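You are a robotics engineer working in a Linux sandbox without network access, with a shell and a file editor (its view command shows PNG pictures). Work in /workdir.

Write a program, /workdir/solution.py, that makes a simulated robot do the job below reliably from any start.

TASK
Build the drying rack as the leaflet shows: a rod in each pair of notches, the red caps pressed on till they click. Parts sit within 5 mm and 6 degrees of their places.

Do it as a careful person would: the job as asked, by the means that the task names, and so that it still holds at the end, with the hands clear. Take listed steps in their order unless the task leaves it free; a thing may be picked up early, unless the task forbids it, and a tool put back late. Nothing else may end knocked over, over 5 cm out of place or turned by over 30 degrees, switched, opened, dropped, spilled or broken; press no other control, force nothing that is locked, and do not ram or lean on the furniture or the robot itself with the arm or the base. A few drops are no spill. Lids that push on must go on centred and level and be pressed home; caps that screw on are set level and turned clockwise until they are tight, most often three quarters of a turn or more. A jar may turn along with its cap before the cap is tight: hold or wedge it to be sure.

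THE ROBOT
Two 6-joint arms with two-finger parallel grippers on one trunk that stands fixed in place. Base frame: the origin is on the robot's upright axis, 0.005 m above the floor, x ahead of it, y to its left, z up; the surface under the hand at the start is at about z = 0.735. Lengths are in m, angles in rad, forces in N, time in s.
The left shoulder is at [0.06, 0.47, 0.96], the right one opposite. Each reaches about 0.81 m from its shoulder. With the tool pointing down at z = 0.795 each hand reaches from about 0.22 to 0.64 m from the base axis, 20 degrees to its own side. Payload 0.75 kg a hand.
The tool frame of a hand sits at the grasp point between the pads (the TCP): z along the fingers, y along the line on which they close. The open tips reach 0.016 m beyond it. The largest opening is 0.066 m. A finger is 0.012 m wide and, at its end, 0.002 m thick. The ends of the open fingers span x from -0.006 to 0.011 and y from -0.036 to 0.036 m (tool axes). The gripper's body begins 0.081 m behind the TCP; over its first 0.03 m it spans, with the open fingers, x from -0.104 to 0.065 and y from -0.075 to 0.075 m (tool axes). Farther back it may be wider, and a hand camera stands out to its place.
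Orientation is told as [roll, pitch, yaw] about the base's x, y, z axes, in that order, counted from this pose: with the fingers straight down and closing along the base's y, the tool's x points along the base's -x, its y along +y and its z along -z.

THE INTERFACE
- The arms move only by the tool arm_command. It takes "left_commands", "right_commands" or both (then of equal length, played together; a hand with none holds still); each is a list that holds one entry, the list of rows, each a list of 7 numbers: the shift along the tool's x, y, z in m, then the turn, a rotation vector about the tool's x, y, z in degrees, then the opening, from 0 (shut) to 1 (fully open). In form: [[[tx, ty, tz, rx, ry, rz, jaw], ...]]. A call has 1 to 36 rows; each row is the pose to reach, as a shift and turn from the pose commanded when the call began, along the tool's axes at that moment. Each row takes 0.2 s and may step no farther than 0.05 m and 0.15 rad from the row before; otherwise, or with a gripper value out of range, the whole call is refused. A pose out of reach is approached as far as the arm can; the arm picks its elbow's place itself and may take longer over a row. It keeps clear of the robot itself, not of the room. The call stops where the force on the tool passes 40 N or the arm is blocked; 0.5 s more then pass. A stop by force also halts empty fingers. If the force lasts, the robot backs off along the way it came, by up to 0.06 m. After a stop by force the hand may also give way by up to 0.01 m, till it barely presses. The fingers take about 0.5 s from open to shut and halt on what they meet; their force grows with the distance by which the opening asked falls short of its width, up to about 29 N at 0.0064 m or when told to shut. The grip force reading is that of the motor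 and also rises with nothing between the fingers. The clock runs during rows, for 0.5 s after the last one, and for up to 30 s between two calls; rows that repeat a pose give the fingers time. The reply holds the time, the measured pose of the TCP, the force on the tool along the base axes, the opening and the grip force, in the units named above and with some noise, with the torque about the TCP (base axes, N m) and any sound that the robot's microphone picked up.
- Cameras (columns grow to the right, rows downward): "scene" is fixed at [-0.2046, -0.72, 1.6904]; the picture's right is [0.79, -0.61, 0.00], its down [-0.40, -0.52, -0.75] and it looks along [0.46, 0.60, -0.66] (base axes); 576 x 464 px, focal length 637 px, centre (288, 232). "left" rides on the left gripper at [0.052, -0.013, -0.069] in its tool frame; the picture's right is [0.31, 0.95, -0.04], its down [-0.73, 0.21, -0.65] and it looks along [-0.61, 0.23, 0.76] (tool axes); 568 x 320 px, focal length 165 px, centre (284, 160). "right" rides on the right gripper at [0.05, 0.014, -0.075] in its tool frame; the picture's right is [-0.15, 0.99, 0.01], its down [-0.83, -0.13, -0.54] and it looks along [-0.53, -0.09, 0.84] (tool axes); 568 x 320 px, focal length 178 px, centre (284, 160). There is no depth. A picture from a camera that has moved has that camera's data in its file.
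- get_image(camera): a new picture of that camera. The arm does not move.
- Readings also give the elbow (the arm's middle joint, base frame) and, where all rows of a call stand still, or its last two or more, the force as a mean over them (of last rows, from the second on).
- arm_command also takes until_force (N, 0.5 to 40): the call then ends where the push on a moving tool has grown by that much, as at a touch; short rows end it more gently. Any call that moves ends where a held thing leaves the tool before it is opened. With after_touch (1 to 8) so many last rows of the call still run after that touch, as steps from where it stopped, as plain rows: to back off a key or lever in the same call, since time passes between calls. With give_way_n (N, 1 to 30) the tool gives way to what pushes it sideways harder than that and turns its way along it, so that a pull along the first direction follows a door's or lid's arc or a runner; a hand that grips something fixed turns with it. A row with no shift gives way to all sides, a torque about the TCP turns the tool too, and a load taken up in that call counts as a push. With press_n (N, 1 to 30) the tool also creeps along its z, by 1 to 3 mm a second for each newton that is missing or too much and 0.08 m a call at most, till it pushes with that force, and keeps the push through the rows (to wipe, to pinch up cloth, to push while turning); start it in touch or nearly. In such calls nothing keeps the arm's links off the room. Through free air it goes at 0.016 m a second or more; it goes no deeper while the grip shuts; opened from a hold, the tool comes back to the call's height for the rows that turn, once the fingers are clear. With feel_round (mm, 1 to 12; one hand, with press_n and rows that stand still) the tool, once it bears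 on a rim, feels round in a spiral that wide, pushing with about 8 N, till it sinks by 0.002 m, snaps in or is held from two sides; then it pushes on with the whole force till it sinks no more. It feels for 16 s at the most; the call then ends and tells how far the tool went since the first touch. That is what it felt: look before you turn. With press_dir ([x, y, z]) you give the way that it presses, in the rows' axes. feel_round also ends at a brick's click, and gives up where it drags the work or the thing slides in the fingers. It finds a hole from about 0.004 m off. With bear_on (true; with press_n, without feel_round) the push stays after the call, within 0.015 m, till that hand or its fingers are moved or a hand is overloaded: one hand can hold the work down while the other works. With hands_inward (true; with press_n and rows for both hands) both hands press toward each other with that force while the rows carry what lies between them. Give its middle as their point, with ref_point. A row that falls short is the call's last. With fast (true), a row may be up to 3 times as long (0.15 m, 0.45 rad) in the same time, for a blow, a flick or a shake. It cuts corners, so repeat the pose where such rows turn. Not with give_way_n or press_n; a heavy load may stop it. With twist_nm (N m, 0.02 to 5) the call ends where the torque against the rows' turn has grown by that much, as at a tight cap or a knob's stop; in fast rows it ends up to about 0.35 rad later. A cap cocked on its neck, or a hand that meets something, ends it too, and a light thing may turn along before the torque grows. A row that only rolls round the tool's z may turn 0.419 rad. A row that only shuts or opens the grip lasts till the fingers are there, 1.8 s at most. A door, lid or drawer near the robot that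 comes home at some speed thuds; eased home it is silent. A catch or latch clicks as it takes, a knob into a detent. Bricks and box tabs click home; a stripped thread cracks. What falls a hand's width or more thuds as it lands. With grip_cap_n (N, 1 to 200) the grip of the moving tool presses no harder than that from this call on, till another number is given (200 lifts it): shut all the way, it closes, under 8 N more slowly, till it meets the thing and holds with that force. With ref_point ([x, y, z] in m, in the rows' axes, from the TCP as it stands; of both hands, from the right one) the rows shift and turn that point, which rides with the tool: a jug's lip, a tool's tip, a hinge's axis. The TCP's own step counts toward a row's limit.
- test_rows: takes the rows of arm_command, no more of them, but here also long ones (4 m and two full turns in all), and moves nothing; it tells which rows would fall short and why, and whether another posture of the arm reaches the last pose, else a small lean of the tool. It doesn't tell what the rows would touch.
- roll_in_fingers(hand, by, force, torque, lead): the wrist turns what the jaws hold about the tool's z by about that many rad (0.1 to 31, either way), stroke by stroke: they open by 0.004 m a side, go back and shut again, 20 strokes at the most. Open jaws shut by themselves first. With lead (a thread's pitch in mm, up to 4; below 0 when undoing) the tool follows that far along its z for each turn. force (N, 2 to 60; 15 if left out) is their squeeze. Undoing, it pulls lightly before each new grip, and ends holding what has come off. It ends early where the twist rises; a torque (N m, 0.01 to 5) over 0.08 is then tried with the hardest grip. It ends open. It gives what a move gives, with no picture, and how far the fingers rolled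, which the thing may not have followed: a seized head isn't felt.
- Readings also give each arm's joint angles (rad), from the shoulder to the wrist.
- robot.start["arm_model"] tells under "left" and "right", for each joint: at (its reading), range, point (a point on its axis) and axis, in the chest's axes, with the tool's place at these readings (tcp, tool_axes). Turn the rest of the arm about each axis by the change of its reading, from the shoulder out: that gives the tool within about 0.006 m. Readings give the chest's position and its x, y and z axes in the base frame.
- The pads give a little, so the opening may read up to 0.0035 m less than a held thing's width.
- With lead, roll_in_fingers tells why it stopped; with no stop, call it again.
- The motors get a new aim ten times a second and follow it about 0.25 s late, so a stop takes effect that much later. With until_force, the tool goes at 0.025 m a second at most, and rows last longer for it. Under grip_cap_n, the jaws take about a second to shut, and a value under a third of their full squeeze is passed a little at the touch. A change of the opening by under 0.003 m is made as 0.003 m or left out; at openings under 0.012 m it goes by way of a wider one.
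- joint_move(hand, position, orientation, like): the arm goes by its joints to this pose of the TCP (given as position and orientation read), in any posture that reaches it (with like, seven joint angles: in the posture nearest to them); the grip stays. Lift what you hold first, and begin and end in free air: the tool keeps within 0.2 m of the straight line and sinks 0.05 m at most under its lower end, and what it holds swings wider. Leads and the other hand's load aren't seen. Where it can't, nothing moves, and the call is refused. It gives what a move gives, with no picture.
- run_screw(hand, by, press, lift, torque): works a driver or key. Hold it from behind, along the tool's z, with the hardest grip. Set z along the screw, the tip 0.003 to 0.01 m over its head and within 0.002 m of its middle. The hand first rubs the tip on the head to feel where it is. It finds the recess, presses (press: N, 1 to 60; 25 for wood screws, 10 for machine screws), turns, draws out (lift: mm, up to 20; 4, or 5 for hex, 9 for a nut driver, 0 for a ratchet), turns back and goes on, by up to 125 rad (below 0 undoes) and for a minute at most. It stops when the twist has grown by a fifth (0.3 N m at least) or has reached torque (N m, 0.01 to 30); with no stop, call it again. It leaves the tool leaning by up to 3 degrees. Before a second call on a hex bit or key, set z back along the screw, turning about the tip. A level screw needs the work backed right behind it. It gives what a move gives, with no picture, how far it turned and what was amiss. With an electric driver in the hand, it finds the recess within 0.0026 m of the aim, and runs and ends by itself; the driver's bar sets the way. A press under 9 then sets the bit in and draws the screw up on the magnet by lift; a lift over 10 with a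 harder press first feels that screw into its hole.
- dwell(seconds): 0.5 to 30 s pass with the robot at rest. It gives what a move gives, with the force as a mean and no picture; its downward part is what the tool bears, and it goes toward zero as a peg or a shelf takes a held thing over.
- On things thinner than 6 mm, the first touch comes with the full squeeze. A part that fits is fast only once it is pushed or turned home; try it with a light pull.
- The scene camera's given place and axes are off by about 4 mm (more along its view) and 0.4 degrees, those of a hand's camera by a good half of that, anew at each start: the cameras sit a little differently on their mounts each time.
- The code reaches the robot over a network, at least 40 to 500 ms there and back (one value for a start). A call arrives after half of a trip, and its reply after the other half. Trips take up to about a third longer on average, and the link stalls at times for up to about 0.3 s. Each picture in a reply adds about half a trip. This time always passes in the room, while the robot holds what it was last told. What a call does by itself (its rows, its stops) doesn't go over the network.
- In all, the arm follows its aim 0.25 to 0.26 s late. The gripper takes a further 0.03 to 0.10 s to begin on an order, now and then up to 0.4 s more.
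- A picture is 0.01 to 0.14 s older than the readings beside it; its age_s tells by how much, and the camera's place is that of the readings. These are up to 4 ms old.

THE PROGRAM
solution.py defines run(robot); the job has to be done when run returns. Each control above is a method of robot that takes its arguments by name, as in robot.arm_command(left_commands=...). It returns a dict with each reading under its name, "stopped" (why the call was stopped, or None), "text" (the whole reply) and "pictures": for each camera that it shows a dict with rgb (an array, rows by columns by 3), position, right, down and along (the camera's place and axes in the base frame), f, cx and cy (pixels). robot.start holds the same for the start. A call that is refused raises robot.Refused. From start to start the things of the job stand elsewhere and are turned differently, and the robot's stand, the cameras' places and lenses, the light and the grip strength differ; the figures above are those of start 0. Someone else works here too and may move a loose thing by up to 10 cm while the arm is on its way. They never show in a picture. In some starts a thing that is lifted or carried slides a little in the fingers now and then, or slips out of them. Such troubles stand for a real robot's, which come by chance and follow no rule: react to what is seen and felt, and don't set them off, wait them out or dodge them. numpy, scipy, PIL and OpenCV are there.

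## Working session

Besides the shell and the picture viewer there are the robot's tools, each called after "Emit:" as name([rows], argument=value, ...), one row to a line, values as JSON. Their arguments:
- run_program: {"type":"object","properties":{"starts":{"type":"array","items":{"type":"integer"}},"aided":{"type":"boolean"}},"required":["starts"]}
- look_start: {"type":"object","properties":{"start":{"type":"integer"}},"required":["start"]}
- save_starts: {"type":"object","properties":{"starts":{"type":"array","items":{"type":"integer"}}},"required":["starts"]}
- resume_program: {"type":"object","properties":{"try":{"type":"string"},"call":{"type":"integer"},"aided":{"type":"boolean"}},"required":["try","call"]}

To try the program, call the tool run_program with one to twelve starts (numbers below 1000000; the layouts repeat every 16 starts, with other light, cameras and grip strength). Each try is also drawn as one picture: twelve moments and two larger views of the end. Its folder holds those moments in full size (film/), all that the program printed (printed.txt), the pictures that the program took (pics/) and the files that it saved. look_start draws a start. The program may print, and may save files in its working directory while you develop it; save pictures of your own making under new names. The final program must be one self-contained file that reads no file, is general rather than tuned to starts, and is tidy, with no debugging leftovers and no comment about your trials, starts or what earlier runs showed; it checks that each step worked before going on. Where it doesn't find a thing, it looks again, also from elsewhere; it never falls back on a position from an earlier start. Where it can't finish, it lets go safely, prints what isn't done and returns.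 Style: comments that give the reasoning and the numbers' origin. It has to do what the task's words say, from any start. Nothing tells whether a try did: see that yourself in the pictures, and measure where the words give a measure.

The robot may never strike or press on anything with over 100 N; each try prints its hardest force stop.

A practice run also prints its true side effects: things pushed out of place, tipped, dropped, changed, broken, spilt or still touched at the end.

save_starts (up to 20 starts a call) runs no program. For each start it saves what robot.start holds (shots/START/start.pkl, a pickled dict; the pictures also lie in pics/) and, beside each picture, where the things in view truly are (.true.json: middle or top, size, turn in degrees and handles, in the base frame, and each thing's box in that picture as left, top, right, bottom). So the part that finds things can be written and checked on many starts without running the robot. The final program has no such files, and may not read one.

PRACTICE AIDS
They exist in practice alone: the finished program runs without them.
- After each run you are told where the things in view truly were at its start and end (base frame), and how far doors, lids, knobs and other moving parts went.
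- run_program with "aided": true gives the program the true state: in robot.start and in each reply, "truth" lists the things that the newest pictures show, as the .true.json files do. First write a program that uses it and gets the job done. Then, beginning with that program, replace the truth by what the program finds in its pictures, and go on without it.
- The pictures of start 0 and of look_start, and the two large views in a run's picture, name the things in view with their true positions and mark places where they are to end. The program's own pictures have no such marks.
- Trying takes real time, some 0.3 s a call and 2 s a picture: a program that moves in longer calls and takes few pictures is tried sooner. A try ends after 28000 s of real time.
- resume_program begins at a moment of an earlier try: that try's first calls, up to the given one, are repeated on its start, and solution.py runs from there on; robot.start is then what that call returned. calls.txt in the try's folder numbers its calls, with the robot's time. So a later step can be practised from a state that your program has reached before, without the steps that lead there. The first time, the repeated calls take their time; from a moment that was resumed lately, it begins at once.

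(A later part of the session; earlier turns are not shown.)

View /workdir/tmp/a.png

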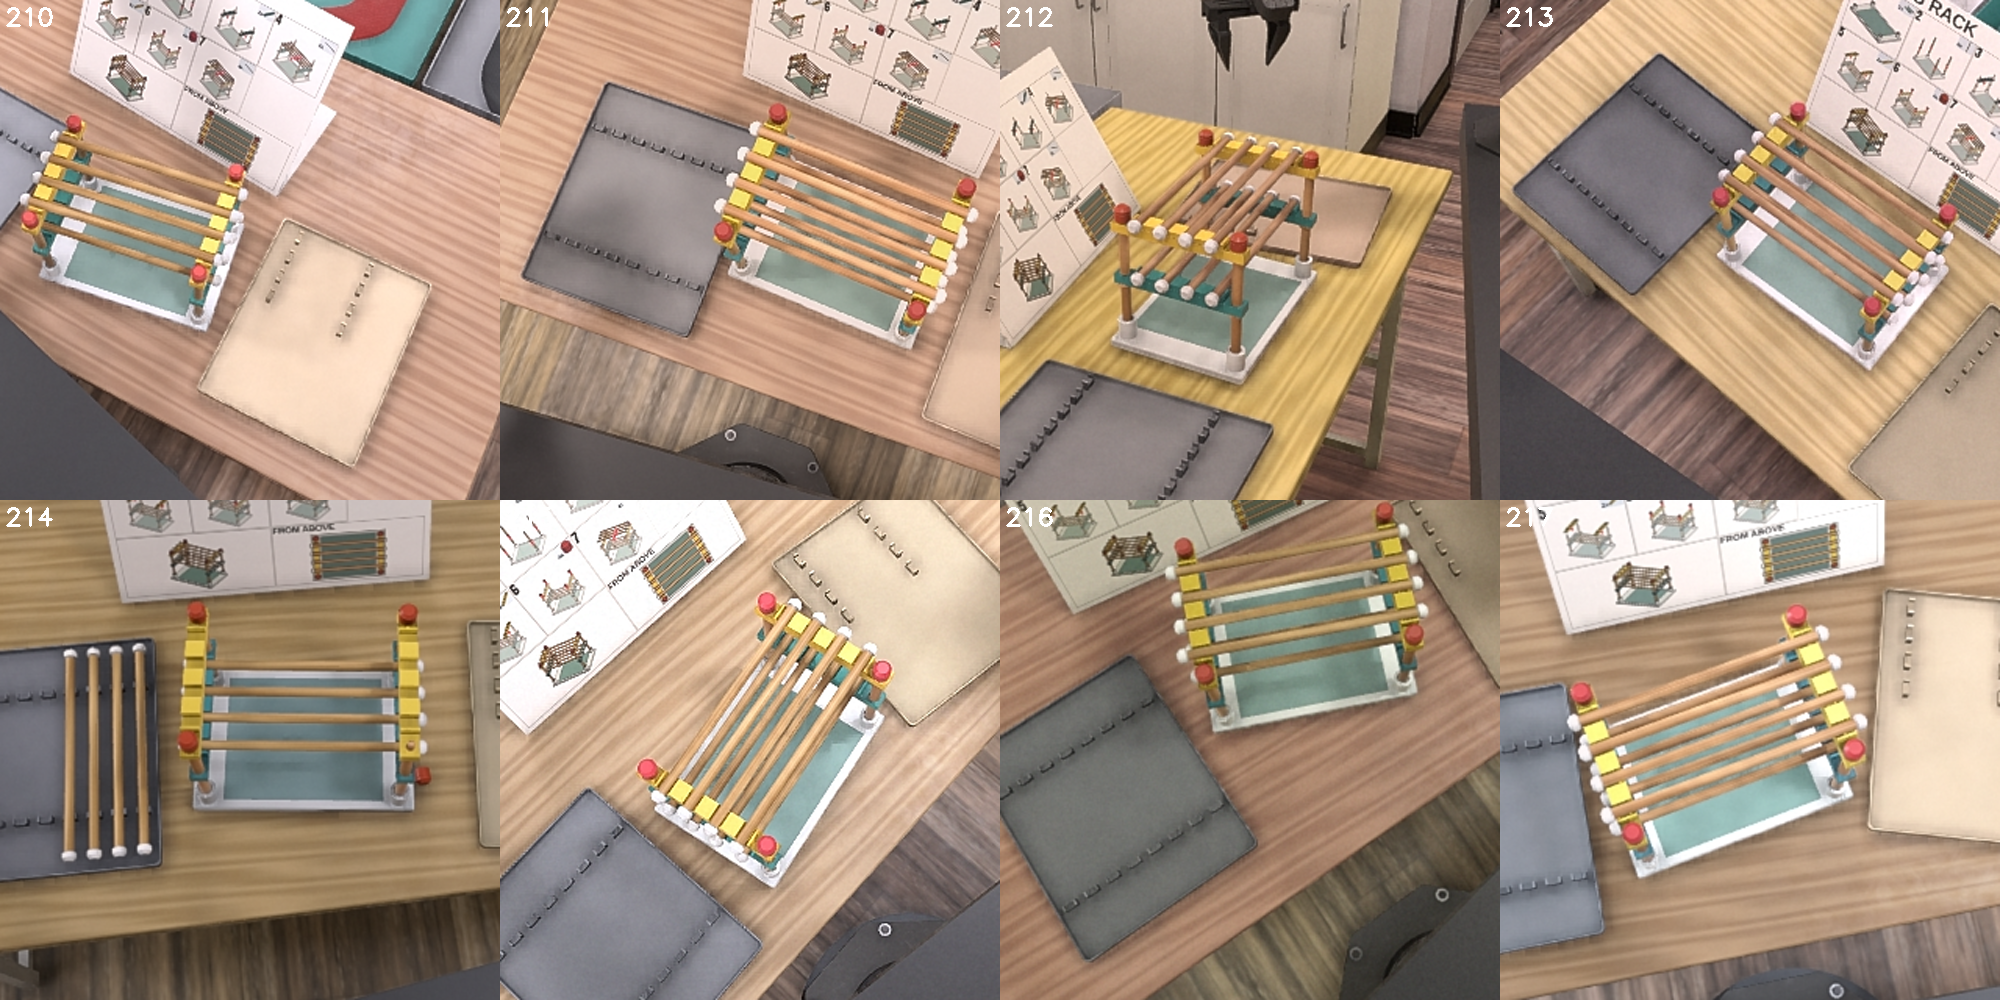

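```bash
cd /workdir && wc -l src/*.py && cat src/i_*.py
```

```text
    94 src/a_math.py
   135 src/b_arm.py
   168 src/c_parts.py
   252 src/d_belief.py
   347 src/e_vision.py
   265 src/f_motion.py
   251 src/g_looking.py
    75 src/h_seats.py
   250 src/i_plan.py
   250 src/j_hands.py
   204 src/k_job.py
  2291 total


# ---------------------------------------------------------------- choosing grips

PAD = np.array([1.5, 0, 9.5]) * MM  # where on the pads a part is held: the tips then reach 6.5 mm past its middle
STANDOFF = 0.055                    # where a hand waits and looks, back along its fingers
TIPS = np.array([(x, y, 16) for x in (-4, 7) for y in (-1000, 1000)]) * MM  # y in half openings
# The gripper as a few balls (x, y, z, radius), to tell quickly whether two of them fit on one part.
GRIPPER = np.array([(1, 0, 6, 20), (0, 0, -20, 34), (0, 0, -55, 47), (0, 50, -94, 38), (0, -50, -94, 38),
                    (0, 0, -140, 58), (0, 0, -200, 60), (-80, 0, -115, 45), (48, 0, -77, 36)]) * MM


class Grips:
    """The ways to hold one kind of part, as poses of the tool in the part's frame, and the part's symmetries."""

    def __init__(self, belief, kind):
        shape = SHAPES[kind]
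        across, down = rot(-90 * DEG * EY), rot(np.pi * EX)
        self.twins = pose(R=turns(EZ, np.arange(24) * np.pi / 12 if shape.is_round else [0, np.pi]))
        leans = range(-45, 46, 15)
        # Each spot: its place, how the tool stands to it, the leans, and by how many mm the grip may be shallower,
        # to keep the tips off the bare table or a tray's rim. Posts and rods are taken between their cradles.
        if kind == "post":
            spots = [((0, 0, s), across, range(-42, 43, 7), 3.2) for s in (61, 68, 112, 126)]
        elif kind == "rod":
            spots = [((0, 0, s), across, leans, 3.2) for s in (0, 32, 64)]
            self.twins = np.r_[self.twins, self.twins @ pose(R=down)]
        elif kind == "cap":
            spots = [((0, 0, 12 + min(lean / 14, 3)), down, [lean], 3.5 - lean / 40) for lean in range(0, 90, 8)]
            spots += [((0, 0, 5), down, [134], 0)]  # for one that lies on its head
        else:  # from above, from the side and from below; the teeth are as high as the bar is wide
            spots = [((x, 0, 10.5), down, leans, 6.5 * (x < 70)) for x in (0, 36, 76)]
            spots += [((x, 0, 11), rot(90 * DEG * EX), leans, 0) for x in (-36, 0, 36)]
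            spots += [((x, 0, 8), np.eye(3), (-30, 0, 30), 0) for x in (0, 76)]
        grips = []
        for spot, R, angles, shallower in spots:
            for lean, facing, rise in itertools.product(np.array(angles) * DEG, (0, np.pi), {0, shallower}):
                if not rise or kind == "cap" or abs(lean) < (1 if shape.is_round else 40) * DEG:
                    dip = 4 * abs(np.sin(lean)) * (rise > 6)  # a leaning fingertip reaches lower with its corner
                    place = (np.array(spot) * belief.scale - (rise + dip) * R[:, 2]) * MM
                    grips.append((pose(place, R @ rot(lean * EY) @ rot(facing * EZ)) @ pose(-PAD),
                                  0.3 * np.sin(lean) ** 2 + bool(rise) * (1.5 if shape.is_round else 0.2)))
        self.width = shape.width * belief.scale
        self.opening = self.width + (0.013 if shape.paint == "wood" else 0.009)
        balls, edges = shape.balls * belief.scale, shape.edges[:, :3] * belief.scale
        grips = [grip for grip in grips if all(self.roomy(arm, grip[0], balls, edges) for arm in belief.limbs.values())]
        self.holds = np.array([H for H, _ in grips])
        lever = norm(apply(self.holds, [PAD])[:, 0] - balls[:, :3].mean(0))
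        self.effort = np.array([cost for _, cost in grips]) + 5 * lever
        self.passing = np.array([self.shared(H).min(1) for H in self.holds])

    def roomy(self, arm, hold, balls, edges):
        """Whether only the pads touch a part that is held so."""
        links, edges = [hold] * 3, edges[abs(apply(inv(hold), edges)[:, 1]) > self.width / 2 + MM]
        for limb in (limb for limb in arm if limb.link == 2):
            body = placed(limb.solid[None], limb.frame(links, self.width - 0.008))
            gaps = outside(body, edges) - 0.002 if limb.finger else outside(body, balls[:, :3]) - balls[:, 3] - 0.007
            if np.any(gaps < 0):
                return False
        return True

    def shared(self, hold):
        """The cost of taking a part over from that hold, by each hold and twin. Hands best come from opposite sides."""
        others = inv(hold) @ self.twins @ self.holds[:, None]
        balls = apply(others, GRIPPER[:, :3])
        gaps = (norm(balls[..., None, :] - GRIPPER[:, :3]) - GRIPPER[:, 3] - GRIPPER[:, 3:]).min((-1, -2))
        return np.where(gaps > 0.01, 2 + 0.4 * others[..., 2, 2] + np.exp(-gaps / 0.015), np.inf)


def way_out(belief, part):
    """Shifts that lift a part clear. One whose end lies under the robot's plate is first drawn out lengthwise."""
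    balls = belief.balls(part)
    under = 0.215 - balls[:, 0].min()  # the plate reaches to 0.19 m
    along = unit((balls[balls[:, 0].argmax(), :3] - balls[balls[:, 0].argmin(), :3]) * (1, 1, 0) + 1e-4 * EX)
    if under < 0:
        return [0.025 * EZ, 0.06 * EZ]
    out = under * (along / along[0] if along[0] > 0.6 else EX)
    return [0.017 * EZ, out + 0.017 * EZ, out + 0.06 * EZ]


def jaw_gap(tools, opening, points):
    """How far some points are from the fingers' ends and from the space between them."""
    jaws = solid([(x * MM, side * (opening / 2 + y * MM), z * MM)
                  for z, *xs, _, y in FINGER[:3] for x in xs for side in (-1, 1)])
    nearest = points[np.argsort(norm(points - tools[:, :3, 3].mean(0)))[:150]]
    return np.array([outside(jaws[None], local).min(initial=Room.FAR) for local in apply(inv(tools), nearest)])


def pinch_gap(belief, grips, part, tools):
    """How far the upper rails are from fingers that hold a cap. It is no wider than they are."""
    rails = [rail for rail in belief.on(belief.base) if rail.kind == "yellow rail" and part.kind == "cap"]
    edges = [apply(belief.where(rail), rail.shape.edges[:, :3] * belief.scale) for rail in rails]
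    return jaw_gap(tools, grips.width - 3 * MM, np.concatenate(edges)) if rails else np.full(len(tools), Room.FAR)


def rate(belief, grips, hand, part, T, shifts, holds=None):
    """The cost of each hold and twin on a part at T: the hand comes and goes along its fingers, or with the shifts."""
    spare = 1.0 if holds is None else 0.5  # a hold that is already taken isn't given up for a hair's breadth
    tools = T @ grips.twins @ (grips.holds if holds is None else holds)[:, None]
    stations = [tools @ pose(-back * EZ) for back in (0, 0.02, STANDOFF)] + [shifted(tools, by) for by in shifts]
    q = belief.posture_for(hand, np.array(stations))
    read = q - belief[hand, "zero"]
    balls = belief.balls(part, T)
    tips = apply(tools, TIPS * (1, grips.opening / 2 + 0.002, 1))[..., 2].min(-1)
    floor = min((balls[:, 2] - balls[:, 3]).min(), belief.table + TRAY_FLOOR)
    ok = in_range(read, spare).all(0) & (abs(q - q[0]).max((0, -1)) < 0.9) & (tips > floor + 1.5 * MM * spare)
    gaps, room = np.full(ok.shape, Room.FAR), Room(belief, hand, [part], other_arm=False)
    least = (3 * spare - 2.5) * MM
    for postures in q:
        if ok.any():
            gaps[ok] = np.minimum(gaps[ok], room.gaps(postures[ok], grips.opening))
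            ok &= gaps > least
    if ok.any():
        gaps[ok] = np.minimum(gaps[ok], pinch_gap(belief, grips, part, tools[ok]) - 3 * MM * spare)
        ok &= gaps > least
    # Tips below the trays' rims are a risk, and all the more where a rim was seen or they have met something.
    low = np.square((belief.table + TRAY_RIM - tips) / 0.005).clip(0, 1) * (tips < belief.table + TRAY_RIM)
    costs = 0.4 * strain(read).max(0) + 1.5 * np.exp(-gaps.clip(0) / 0.004) + (0.7 + 3 * len(part.snags)) * low
    if ok.any() and part.rims is not None:
        costs[ok] += (3 - jaw_gap(tools[ok], grips.opening, part.rims) / MM).clip(0) * (0.5 + low[ok])
    for snag in part.snags:
        unlike = norm(tools[..., :3, 3] - snag[:3, 3]) + 0.02 * norm(np.cross(tools[..., :3, 1], snag[:3, 1]))
        costs += 1.5 * (unlike < 0.015)
    return np.where(ok, costs, np.inf)


def resting_place(belief, grips, part):
    """A pose to lay a held part down in: the one it came from, where it can't roll, or else a free spot near that."""
    rests = sized(np.array(part.shape.lying + part.shape.tumbled), belief.scale)
    solids, borders = belief.solids(belief.on("table")), belief.borders()
    for scatter in np.linspace(0, 0.5, 1500):
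        x, y = (part.origin[:2, 3] + scatter * DICE.normal(size=2)).clip((0.25, -0.65), (0.72, 0.65))
        z = belief.table + 0.02 + min(scatter, 0.02)  # higher, if the part has slid and the tips stand out below it
        berth = pose((x, y, z), rot(8 * scatter * DICE.normal() * EZ) @ part.origin[:3, :3])
        for T in berth @ rests:
            balls = belief.balls(part, T)
            if overhang(borders, balls).max() < 0.015 and np.all(outside(solids, balls[:, :3]) > balls[:, 3] + 3 * MM):
                costs = rate(belief, grips, part.parent, part, T, [0.05 * EZ], inv(part.local)[None])[0]
                if costs.min() < 5 + 100 * scatter:
                    return T @ grips.twins[costs.argmin()]
    raise Setback("no place to lay the %s down" % part.kind)


def best(costs):
    return np.unravel_index(np.argmin(costs), costs.shape)


class Plan:
    """The cheapest way to bring a part to a seat: which hand holds it how, and where it changes hands.

    stops are places where it may be set down on the way, to be taken anew.
    """

    def __init__(self, belief, grips, part, seat, stops=()):
        self.belief, self.grips, self.part, self.seat = belief, grips, part, seat
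        # After a setback chance has a say, so that the same thing isn't tried again and again.
        effort = grips.effort + min(1.5, 0.4 * seat.setbacks) * DICE.random(len(grips.holds))
        at = {place: {hand: self.placing(hand, place).min(1) for hand in HANDS} for place in (seat, *stops)}
        self.onward = {seat: 0}                                  # the cost still to come from each place
        self.to_go = {hand: effort + np.inf for hand in HANDS}   # and from each hold
        for _ in range(4):
            self.to_go = {hand: effort + np.min([(grips.passing + self.to_go[OTHER[hand]]).min(1),
                                                 *(at[place][hand] + cost for place, cost in self.onward.items())], 0)
                          for hand in HANDS}
            for stop in stops:
                self.onward[stop] = 1 + min((at[stop][hand] + self.to_go[hand]).min() for hand in HANDS)

    def placing(self, hand, seat, holds=None):
        """A hold is the better, the nearer its camera is to where the part goes in, and if it sees that place."""
        belief = self.belief
        T = seat.pose(belief, seat.rest)
        lifts = np.linspace(0, seat.hover - seat.rest, int(seat.hover / 0.04) + 2)[1:, None] * EZ
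        tools = T @ (self.grips.holds if holds is None else holds)
        rays = apply(inv(tools), seat.points(belief, -0.01)) - belief.mount[hand][:3, 3]
        # The picture is clear from its upper edge to the fingertips.
        blind = np.all((rays[..., 0] > 0.15 * rays[..., 2]) | (rays[..., 0] < -0.5 * rays[..., 2]), 1)
        sight = (0.012 * norm(rays).max(1) + 0.001 * blind * (len(seat.mates) == 1)) / seat.leeway
        return rate(belief, self.grips, hand, self.part, T, lifts, holds) + sight[:, None]

    def picking(self):
        """Cost, hand and hold for taking the part up."""
        belief, grips, T, choices = self.belief, self.grips, self.belief.where(self.part), []
        for hand in HANDS:
            costs = rate(belief, grips, hand, self.part, T, way_out(belief, self.part))
            # No hold takes a cap from its head to its post. It is laid on its side first.
            to_go = grips.effort if self.part.kind == "cap" and T[2, 2] < -0.7 else self.to_go[hand]
            costs += to_go[:, None] + min(0.6, 0.2 * self.seat.setbacks) * DICE.random(costs.shape)
            i, j = best(costs)
            choices.append((costs[i, j], hand, grips.twins[j] @ grips.holds[i]))
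        return min(choices, key=lambda choice: choice[0])

    def setting(self):
        """Cost, place and the part's orientation for setting it down with the hold that it is in."""
        places = list(self.onward)
        costs = np.array([self.placing(self.part.parent, place, inv(self.part.local)[None])[0] + self.onward[place]
                          for place in places])
        i, j = best(costs)
        return costs[i, j], places[i], (places[i].pose(self.belief) @ self.grips.twins[j])[:3, :3]

    def pressing(self):
        """The hand, and its pose that sets the lowest edge of the fingertips on a cap, as steeply as can be."""
        belief, grips, choices = self.belief, self.grips, []
        R = grips.holds[grips.holds[:, 2, 2] < 0, :3, :3]
        edge = TIPS.mean(0) - 5.5 * MM * (6 * R[:, 2, :1]).clip(-1, 1) * EX
        touches = pose(CAP_HEIGHT * MM * belief.scale * EZ, R) @ pose(-edge)
        for hand in HANDS:
            costs = rate(belief, grips, hand, self.part, self.seat.pose(belief), [self.seat.hover * EZ], touches)
            costs += 2 * R[:, 2, :1] ** 2 + 0.3 * self.seat.setbacks * DICE.random(costs.shape)
            i, j = best(costs)
            choices.append((costs[i, j], hand, grips.twins[j] @ touches[i]))
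        cost, hand, touch = min(choices, key=lambda choice: choice[0])
        if cost == np.inf:
            raise Setback("no hand reaches the top of the cap")
        return hand, touch

    def passing(self):
        return self.grips.shared(inv(self.part.local)) + self.to_go[OTHER[self.part.parent]][:, None]

    def meeting(self):
        """Where the giving hand holds the part out, and the taking hand's hold: low, over the middle of the table."""
        belief, part, n = self.belief, self.part, 2500
        giver, taker = part.parent, OTHER[part.parent]
        costs = self.passing()
        i, j = np.unravel_index(np.argsort(costs, None)[:80], costs.shape)
        holds = self.grips.twins[j] @ self.grips.holds[i]
        spots = DICE.uniform((0.3, -0.15, 0.08), (0.55, 0.15, 0.36), (n, 3)) + belief.table * EZ
        lean, roll = DICE.normal(size=(2, n, 3))
        R = axes_along(unit(spots - SHOULDER[giver]) - 0.3 * EZ + 0.5 * lean, roll)
        offers = pose(spots - R @ belief.balls(part, part.local)[:, :3].mean(0), R)
        q = belief.posture_for(giver, offers)
        keep = np.flatnonzero(in_range(q - belief[giver, "zero"]))[:700]
        keep = keep[Room(belief, giver, other_arm=False).gaps(q[keep]) > 0.035]
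        tools = {giver: offers[keep, None], taker: offers[keep, None] @ part.local @ holds}
        total = costs[i, j] + (2 * norm(spots[keep] - belief.middle(belief.base)) + 2 * brink(belief, spots[keep])
                               + 0.06 * abs(q[keep] - belief.posture(giver)).max(1))[:, None]
        for hand in HANDS:
            stations = np.array([tools[hand], tools[hand] @ pose(-STANDOFF * EZ)])
            read = belief.posture_for(hand, stations) - belief[hand, "zero"]
            smooth = in_range(read).all(0) & (abs(read[0] - read[1]).max(-1) < 0.6)
            total = total + np.where(smooth, 0.5 * strain(read).max(0), np.inf)
        room = Room(belief, taker, [part], other_arm=False)
        fixed = room.balls
        for a, b in zip(*np.unravel_index(np.argsort(total, None)[:300], total.shape)):
            way = belief.posture_for(taker, tools[taker][a, b] @ pose([0 * EZ, -STANDOFF * EZ]))
            room.balls = fixed
            if total[a, b] < np.inf and room.gaps(way, Arms.FULL_OPENING).min() > 0.03:
                room.balls = belief.arm_balls(giver, q[keep[a]])
                if room.gaps(way, self.grips.opening).min() > 0.012:
                    return offers[keep[a]], holds[b]
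        raise Setback("no room to pass the %s from hand to hand" % part.kind)
```

```bash
cd /workdir && cat src/k_*.py
```

```text
# ---------------------------------------------------------------- the job

class Job:
    def __init__(self, robot):
        self.belief = Belief()
        self.arms = Arms(robot, self.belief)
        self.eyes = Eyes(robot, self.belief, self.arms)
        self.hands = Hands(self.belief, self.arms, self.eyes)
        self.steps = rack(self.belief)
        self.seats = [seat for step in self.steps for seat in step]
        self.grips = {}
        self.troubles = Setback, robot.Refused, np.linalg.LinAlgError

    def survey(self):
        belief = self.belief
        self.eyes.calibrate()
        self.eyes.seek(LOOSE, 4)
        self.grips = {kind: Grips(belief, kind) for kind in LOOSE}

    def next_seat(self):
        """Each step is gone through twice: a hand may have brushed a neighbour, and later it can't be mended."""
        for step in self.steps:
            seat = min(step, key=lambda seat: (seat.checks, seat.part is None, -seat.pose(self.belief)[0, 3]))
            if seat.checks < 2:
                return seat
        return None

    def choose(self, seat):
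        """A loose part for the seat: the one in hand, else the nearest, and after setbacks the others in turn."""
        belief = self.belief
        seated = [other.part for other in self.seats]
        loose = [part for part in belief.known() if part.kind == seat.kind and part not in seated]
        if not loose:
            self.eyes.overview()
            self.eyes.seek([seat.kind], 16)
            raise Setback("a %s had to be searched for" % seat.kind)
        loose.sort(key=lambda part: min(norm(belief.middle(part) - shoulder) for shoulder in SHOULDER.values()))
        return next((part for part in loose if part.parent != "table"), loose[seat.setbacks // 2 % len(loose)])

    def empty_hands(self, but=None):
        for hand in HANDS:
            for part in self.belief.on(hand):
                if part is not but:
                    self.hands.lay_down(part, self.grips[part.kind])

    def start_afresh(self, part):
        """Lays a held part down and finds it anew, in case it isn't the way round that it seemed to be."""
        self.hands.lay_down(part, self.grips[part.kind])
        self.forget(part)
        self.eyes.overview()
        self.eyes.seek([part.kind], 4)

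    def bring(self, part, seat):
        # A cap is too small for two hands, and lies too low to be taken from the side, as a far post asks.
        # So it may stop over on the teeth of the upper rails.
        stops = [Seat("cap", [(rail, (x, 0, TOOTH))]) for x in np.convolve(NOTCHES, (0.5, 0.5), "valid")
                 for rail in self.seats if part.kind == "cap" and rail.kind == "yellow rail"]
        grips = self.grips[part.kind]
        plan = Plan(self.belief, grips, part, seat, stops)
        for _ in range(10):
            if part.parent == "table" and part.kind == "cap":
                self.eyes.inspect(part)
            if part.parent not in HANDS:
                cost, hand, hold = plan.picking()
                if cost == np.inf:
                    break
                self.hands.pick(hand, part, grips, hold)
            cost, place, like = plan.setting()
            if plan.passing().min() < cost:
                self.hands.pass_over(part, grips, *plan.meeting())
            elif cost < np.inf:
                self.hands.fit(part, grips, place, like)
            else:  # it has slid into a hold that leads nowhere
                self.hands.lay_down(part, grips)
            if seat.part:
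                return
        raise Setback("no way to bring the %s to its place" % part.kind, part)

    def is_home(self, seat):
        """Whether the pictures show a part in its seat. One that seems not to be is given a second look."""
        for cameras in ((*HANDS, "scene"), ()):
            self.hands.measure(seat.part, seat, 1.2 * MM, cameras)
            if seat.holds_home(self.belief, seat.part):
                return True
            self.belief.unsettle(seat.part, 2)
        return False

    def fill(self, seat):
        """Does what is left to do for a seat, and checks it: by sight, or for a cap by its click."""
        belief, part = self.belief, seat.part or self.choose(seat)
        self.empty_hands(but=part)
        if part.parent is belief.base and seat.holds_home(belief, part):  # later pictures may have lifted a doubt
            seat.part = part
        if not seat.part:
            seat.clicks = self.arms.clicks
            self.bring(part, seat)
        elif seat.checks:
            belief.unsettle(part, 0.7)
        if seat.kind == "cap":
            if self.arms.clicks == seat.clicks:
                self.hands.press(part, seat, *Plan(belief, self.grips["cap"], part, seat).pressing())
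            if self.arms.clicks == seat.clicks:
                raise Setback("the cap didn't click", part)
        elif not self.is_home(seat):
            seat.part, seat.checks = None, 0
            raise Setback("the %s isn't home" % seat.kind, part)
        seat.checks += 1

    def forget(self, thing):
        thing.parent = None
        for seat in self.seats:
            if seat.part is thing or seat.part and None in seat.bearers:
                seat.part, seat.checks = None, 0

    def get_clear(self, hand):
        """After a setback: gives up a part that is gone, and moves off whatever the hand is close to."""
        belief, arms = self.belief, self.arms
        belief.bound_for[hand] = []
        for part in belief.on(hand):
            if not self.hands.holds(hand):
                self.forget(part)
        if hand in arms.astray:
            arms.anchor(hand)
        if not belief.on(hand) and not arms.jaws[hand]:
            arms.grip(hand, max(0.03, belief.opening[hand] + 0.01))
        room = Room(belief, hand)
        for _ in range(7):
            T = belief.where(hand)
            ways = np.array([shifted(T, 0.02 * EZ)] + [T @ pose(-0.02 * EZ)] * (not belief.on(hand)))
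            q = belief.posture_for(hand, ways)
            if room.gaps(belief.posture(hand))[0] > 0.012 or not in_range(q, 0).any():
                break
            arms.step(hand, ways[(room.gaps(q) + in_range(q, 0)).argmax()], 0)

    def take_stock(self, suspects):
        """Checks everything in the scene camera, looks closely at what is in doubt, and searches for what is gone."""
        belief, eyes = self.belief, self.eyes
        for hand in HANDS:
            self.get_clear(hand)
        view = eyes.overview()
        belief.unsettle(belief.base, 3)
        if any(fit.support < eyes.TRUSTED for fit in eyes.study(view, [belief.base]).values()):
            eyes.find_base()
        fits = eyes.study(eyes.last["scene"], belief.known()[1:])
        for thing in {*suspects, *(thing for thing, fit in fits.items() if fit.share > 0.5 and fit.support < 0.35)}:
            # What bears other parts is covered and shaded by them, and they show that it is there.
            bears = any(seat.part and thing in seat.bearers for seat in self.seats)
            if thing.parent in HANDS:
                belief.unsettle(thing, 3)
                if eyes.look(thing.parent, [thing]).get(thing, 0) < eyes.TRUSTED:
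                    self.start_afresh(thing)
            elif thing.is_known and not eyes.confirm(thing, 0.25 if bears else 0.48):
                self.forget(thing)
        eyes.seek(LOOSE, 3)

    def work(self):
        """Fills seat after seat, and gives up only when one of them has brought a dozen setbacks."""
        seat, suspects = self.seats[0], None
        while seat.setbacks <= 12:
            try:
                if not self.grips:
                    self.survey()
                elif suspects is not None:
                    self.take_stock(suspects)
                    if seat.setbacks % 4 == 3:  # a fresh grip may help where trying again hasn't
                        for part in self.belief.on("left") + self.belief.on("right"):
                            self.start_afresh(part)
                while self.next_seat():
                    seat = self.next_seat()
                    self.fill(seat)
                    if not self.next_seat():
                        self.take_stock(())
                return
            except self.troubles as error:
                print("Setback:", error.args[0])
                suspects = error.args[1:] if isinstance(error, Setback) else ()
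                seat.setbacks += 1

    def leave(self):
        """Leaves nothing in the hands and both arms clear of the work, and tells what isn't done."""
        for _ in range(4):
            try:
                for hand in HANDS:
                    self.get_clear(hand)
                self.empty_hands()
                self.eyes.overview()
                break
            except self.troubles as error:
                print("Setback:", error.args[0])
        undone = [seat.kind for seat in self.seats if not seat.checks]
        for kind in dict.fromkeys(undone):
            print("Not done: %d of the %d %ss." % (undone.count(kind), KIT[kind], kind))
        if not undone:
            print("The rack is built, and all caps have clicked.")


def run(robot):
    job = Job(robot)
    try:
        job.work()
    finally:
        job.leave()
```

```bash
cd /workdir && cat src/j_*.py
```

```text
# ---------------------------------------------------------------- handling

class Hands:
    """Takes parts up, passes them over and sets them in, with a look before and after each move that matters."""

    NEAR = 0.023  # back from the grip by this much, the fingertips are just clear of a part

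    def __init__(self, belief, arms, eyes):
        self.belief, self.arms, self.eyes = belief, arms, eyes

    def holds(self, hand):
        return self.belief.opening[hand] > 0.004

    def check_hold(self, hand, part):
        if not self.holds(hand):
            raise Setback("the %s has left the %s hand" % (part.kind, hand))

    def back_off(self, hand, opening):
        """Opens just enough, and leaves along the fingers."""
        self.arms.ease(hand)
        self.arms.grip(hand, opening)
        self.belief.loosen(hand)
        T = self.belief.where(hand)
        for back in (self.NEAR, STANDOFF):
            self.arms.step(hand, T @ pose(-back * EZ), 0)

    def let_go(self, part, grips, parent, T, sigma):
        """The part is booked to its new place first, so that it isn't taken for lost if the hand snags on leaving."""
        hand = part.parent
        self.belief.put(part, parent, T, sigma)
        self.belief.bound_for[hand] = []
        self.back_off(hand, grips.opening)

    def take(self, hand, part, grips, hold):
        """Closes a hand on a part that lies somewhere or is held out by the other hand."""
        belief, arms = self.belief, self.arms

        def tool(back):
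            return belief.where(part) @ hold @ pose(-back * EZ)

        def pinches():
            return pinch_gap(belief, grips, part, belief.where(hand)[None])[0] < 2.5 * MM

        wide = Room(belief, hand).gaps(belief.posture_for(hand, tool(STANDOFF)), Arms.FULL_OPENING)[0] > 0.012
        arms.grip(hand, Arms.FULL_OPENING if wide else grips.opening)
        arms.travel(hand, tool(STANDOFF))
        belief.unsettle(part)
        for _ in range(2):
            if self.eyes.look(hand, [part]).get(part, 0) < Eyes.TRUSTED:
                raise Setback("the %s isn't where it was seen" % part.kind, part)
            arms.grip(hand, grips.opening)
            arms.settle(hand, tool(self.NEAR), 1.3 * MM, [PAD], 4)
        try:
            arms.step(hand, tool(0.006))  # the rest of the way slowly: a tray's rim may be in it
            arms.settle(hand, tool(0), MM, [PAD], 3)
            for rise in (MM, 2 * MM, 3 * MM):
                if pinches():
                    arms.step(hand, shifted(tool(0), rise * EZ))
            if pinches() or arms.off(hand, tool(0), [PAD]) > 3 * MM:
                raise Setback("the fingers don't get round the %s" % part.kind)
            arms.grip(hand, 0)
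            for rise in (2 * MM, 4 * MM, 6 * MM):
                if part.parent == "table" and belief.opening[hand] > grips.width + 0.5 * MM:  # a rim is caught with it
                    arms.grip(hand, grips.opening)
                    arms.step(hand, shifted(tool(0), rise * EZ))
                    arms.grip(hand, 0)
            # On a full grip the pads give by 1 to 2 mm, on a bare edge by more. The task allows for up to 3.5 mm.
            if not -0.5 * MM < grips.width - belief.opening[hand] < np.clip(len(part.snags), 2.4, 4) * MM:
                raise Setback("the fingers haven't closed squarely on the %s" % part.kind, part)
        except Setback:
            part.snags.append(tool(0))
            arms.trim[hand] *= 0.3  # what was learnt against an obstacle is wrong
            self.back_off(hand, grips.opening)
            raise
        part.snags.clear()
        # Closing has centred the part and squared it between the pads.
        slip = gap(pose(PAD), inv(belief.where(hand)) @ tool(0) @ pose(PAD)) * (1, 0, 1, 0, 1, 0)
        T = belief.where(hand) @ advanced(pose(PAD), slip) @ pose(-PAD) @ inv(hold)
        belief.put(part, hand, T, spread((1.5, 0.8, 1.5), (0.6, 1.2, 0.6)), belief.where(hand))

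    def pick(self, hand, part, grips, hold):
        if part.parent == "table":
            part.origin = self.belief.berth(part)
        self.eyes.stand_aside(OTHER[hand])
        self.take(hand, part, grips, hold)
        T = self.belief.where(hand)
        for by in way_out(self.belief, part):
            self.arms.step(hand, shifted(T, by))
        self.check_hold(hand, part)

    def lay_down(self, part, grips):
        """Lowers a held part until something bears it, and only then lets go."""
        belief, arms, hand = self.belief, self.arms, part.parent
        T = resting_place(belief, grips, part)
        tool = T @ inv(part.local)
        self.eyes.stand_aside(OTHER[hand])
        arms.travel(hand, shifted(tool, 0.05 * EZ))
        arms.settle(hand, shifted(tool, 0.025 * EZ), 1.5 * MM)
        height, push = np.inf, 0
        while push < 4:
            height, before = belief.where(hand)[2, 3] - tool[2, 3], height
            push += 2 * (before - height < 1.5 * MM)
            arms.step(hand, shifted(tool, (height - 4 * MM) * EZ), push)
        self.let_go(part, grips, "table", T, spread(4, 3))

    def pass_over(self, part, grips, offer, hold):
        giver = part.parent
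        self.eyes.stand_aside(OTHER[giver])
        self.arms.travel(giver, offer)
        self.check_hold(giver, part)
        self.belief.unsettle(part)
        for camera in ("scene", giver):
            self.eyes.look(camera, [part])
        self.take(OTHER[giver], part, grips, hold)
        self.back_off(giver, grips.opening + 0.008)

    def measure(self, part, seat, accuracy, cameras):
        """Looks, from more sides if need be, until it is known to within accuracy how a part stands to its seat."""
        belief, support = self.belief, {part: 0}
        mouths = np.c_[seat.points(belief), np.zeros(len(seat.mates))]
        around = [thing for thing in belief.on(belief.base) if apart(mouths, belief.balls(thing)) < 0.015]
        things = [thing for thing in dict.fromkeys([belief.base, *around, *seat.bearers]) if thing is not part] + [part]
        for views_left in (3, 2, 1, 0):
            for camera in cameras:
                for thing, value in self.eyes.look(camera, things).items():
                    support[thing] = max(value, support.get(thing, 0))
            lift = np.clip(seat.misfit(belief, part)[0].mean(), 0, seat.hover)
            doubts = [(*np.linalg.eigh(belief.uncertainty(part, bearer, point)), point)
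                      for bearer, point in zip(seat.bearers, seat.points(belief, min(lift, seat.ledges[0])))]
            variances, axes, worst = max(doubts, key=lambda doubt: doubt[0][2])
            # A bearer may be covered by now, or half in shadow, but it mustn't be plainly absent.
            unseen = [part] * int(support[part] < Eyes.TRUSTED) + [b for b in seat.bearers if support.get(b, 1) < 0.25]
            if not views_left or not unseen and variances[2] < (accuracy * (1.6 - 0.2 * views_left)) ** 2:
                break
            spots = np.r_[seat.points(belief, seat.ledges[0] if part.kind == "post" else min(lift, seat.ledges[0])),
                          [worst] * (len(doubts) - 1) or np.zeros((0, 3))]
            points = np.r_[(spots + np.linspace(-0.01, 0.03, 5)[:, None, None] * EZ).reshape(-1, 3),
                           belief.landmarks(part)[::3]]
            cameras = []
            for hand in self.eyes.free_hands(worst):
                if self.eyes.vantage(hand, points, things, 0.11, lambda q, sight: -0.3 * abs(sight @ axes[:, 2])):
                    cameras = [hand]
                    break
        if unseen:
            raise Setback("the %s isn't where it should be" % unseen[0].kind, unseen[0])

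    def sink(self, hand, part, seat, tool):
        """Lowers a part in short steps until it goes no farther: gently on a ledge or at home, firmly in between."""
        belief, push = self.belief, 0.0
        height = seat.misfit(belief, part)[0].mean()
        for _ in range(45):
            most = seat.force if 2 * MM < height < seat.ledges[-1] - 3 * MM else min(seat.force, 3)
            stride = np.clip(abs(height - np.r_[seat.ledges, 0]).min() - 2 * MM, 3 * MM, 14 * MM)
            self.arms.step(hand, tool(height - stride), min(push, most))
            self.check_hold(hand, part)
            height, before = seat.misfit(belief, part)[0].mean(), height
            if height < (seat.rest or -5 * MM):
                break
            if before - height > 1.5 * MM:
                push *= 0.6 if height > 0.012 else 1
            elif push >= most:
                break
            else:
                push = 1.7 * push + 1.5

    def fit(self, part, grips, seat, like):
        """Carries a held part to its seat, lines it up by the pictures, pushes it home and lets go."""
        belief, arms, hand = self.belief, self.arms, part.parent
        miss = np.zeros(3)

        def tool(lift):
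            return shifted(seat.pose(belief, lift, like), miss) @ inv(part.local)

        def line_up(lift):
            mouths = apply(inv(tool(lift)), seat.points(belief, lift))
            arms.settle(hand, tool(lift), 0.4 * seat.leeway, mouths)

        self.eyes.stand_aside(OTHER[hand])
        arms.travel(hand, tool(seat.hover))
        way_down = np.array([tool(seat.hover / 2), tool(0), tool(0) @ pose(-STANDOFF * EZ)])
        belief.bound_for[hand] = belief.posture_for(hand, way_down)
        for thing in {part, belief.base, *seat.bearers}:
            belief.unsettle(thing)
        self.measure(part, seat, 0.35 * seat.leeway, ("scene", hand))
        lift = seat.ledges[0] + 0.005
        for attempt in range(6):
            line_up(lift)
            belief.unsettle(part, 0.3)
            self.measure(part, seat, 0.3 * seat.leeway, HANDS)
            line_up(lift)
            self.sink(hand, part, seat, tool)
            if seat.rest and arms.clicks > seat.clicks:
                break
            arms.ease(hand)
            for thing in {part, belief.base, *seat.bearers}:
                belief.unsettle(thing, 0.4)
            self.measure(part, seat, 1.5 * MM, HANDS)
            heights, aside, _ = seat.misfit(belief, part)
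            # An end that is held a little high settles by itself, and far down a guide there's only the right way.
            down = heights.min() < seat.rest + 2.5 * MM and heights.max() < seat.rest + 4.5 * MM
            if down and aside < 3 * MM + 0.03 * seat.ledges[-1]:
                break
            # What the pictures get wrong they get wrong again, so each new try is aimed a little differently.
            miss = np.r_[DICE.normal(size=2), 0] * 0.3 * MM * attempt
            lift = 0.005 + min(seat.ledges[seat.ledges > heights.max() - 0.006], default=seat.ledges[0])
            if heights.max() < seat.ledges[-1] - 0.03 and aside < 5 * MM:
                lift = heights.max() + 0.01
            arms.step(hand, shifted(belief.where(hand), (lift - heights.min()) * EZ), 0)
        else:
            raise Setback("the %s doesn't go in" % part.kind)
        # Let go of, it settles; which way round it lies makes no difference from here on.
        slide = (belief.where(part) - seat.pose(belief))[:3, 3] * (0.5, 0.5, 0)
        seat.part = part
        self.let_go(part, grips, belief.base, shifted(seat.pose(belief, 0.3 * seat.rest), slide), spread(0.8, 0.3))

    def press(self, part, seat, hand, touch):
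        """Presses a cap with the fingertips, harder and harder until it clicks. The pads would slip on it.

        The tips stand 9 mm apart, just within its flat top: on a single point the post would lean away.
        """
        belief, arms = self.belief, self.arms

        def tool(height):
            return pose(np.r_[belief.middle(part)[:2], height]) @ touch

        def level():
            return belief.where(hand)[2, 3] - touch[2, 3]

        self.eyes.stand_aside(OTHER[hand])
        arms.travel(hand, tool(seat.pose(belief, seat.hover)[2, 3]))
        belief.unsettle(part, 0.7)
        for _ in range(2):
            if self.eyes.look(hand, [belief.base, part]).get(part, 1) < 0.33:
                raise Setback("the cap isn't on its post", part)
            arms.grip(hand, 0.009 * belief.scale)
            arms.settle(hand, tool(belief.where(part)[2, 3] + 0.006), 1.5 * MM, [TIPS.mean(0)], 3)
        # The task tells of 5 to 25 N. The reading has the joints' friction in it, and at 40 N the arm stops by itself.
        for push in (0, 1, 2, 4, 8, 13, 17, 20, 23, 26, 29, 32, 35):
            arms.step(hand, tool(level() - 2.5 * MM), push)
            slid_off = level() < seat.pose(belief)[2, 3] - 0.005
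            hard = norm(arms.reply[hand + "_wrist_force"]) > 34 + 2 * seat.setbacks
            if arms.clicks > seat.clicks or slid_off or hard:
                break
        arms.ease(hand)
        arms.step(hand, tool(level() + 0.035), 0)
        arms.grip(hand, Arms.FULL_OPENING)
        for thing in belief.on(belief.base):  # the posts have play in their sockets, and may lean anew
            belief.unsettle(thing, 0.7)
```

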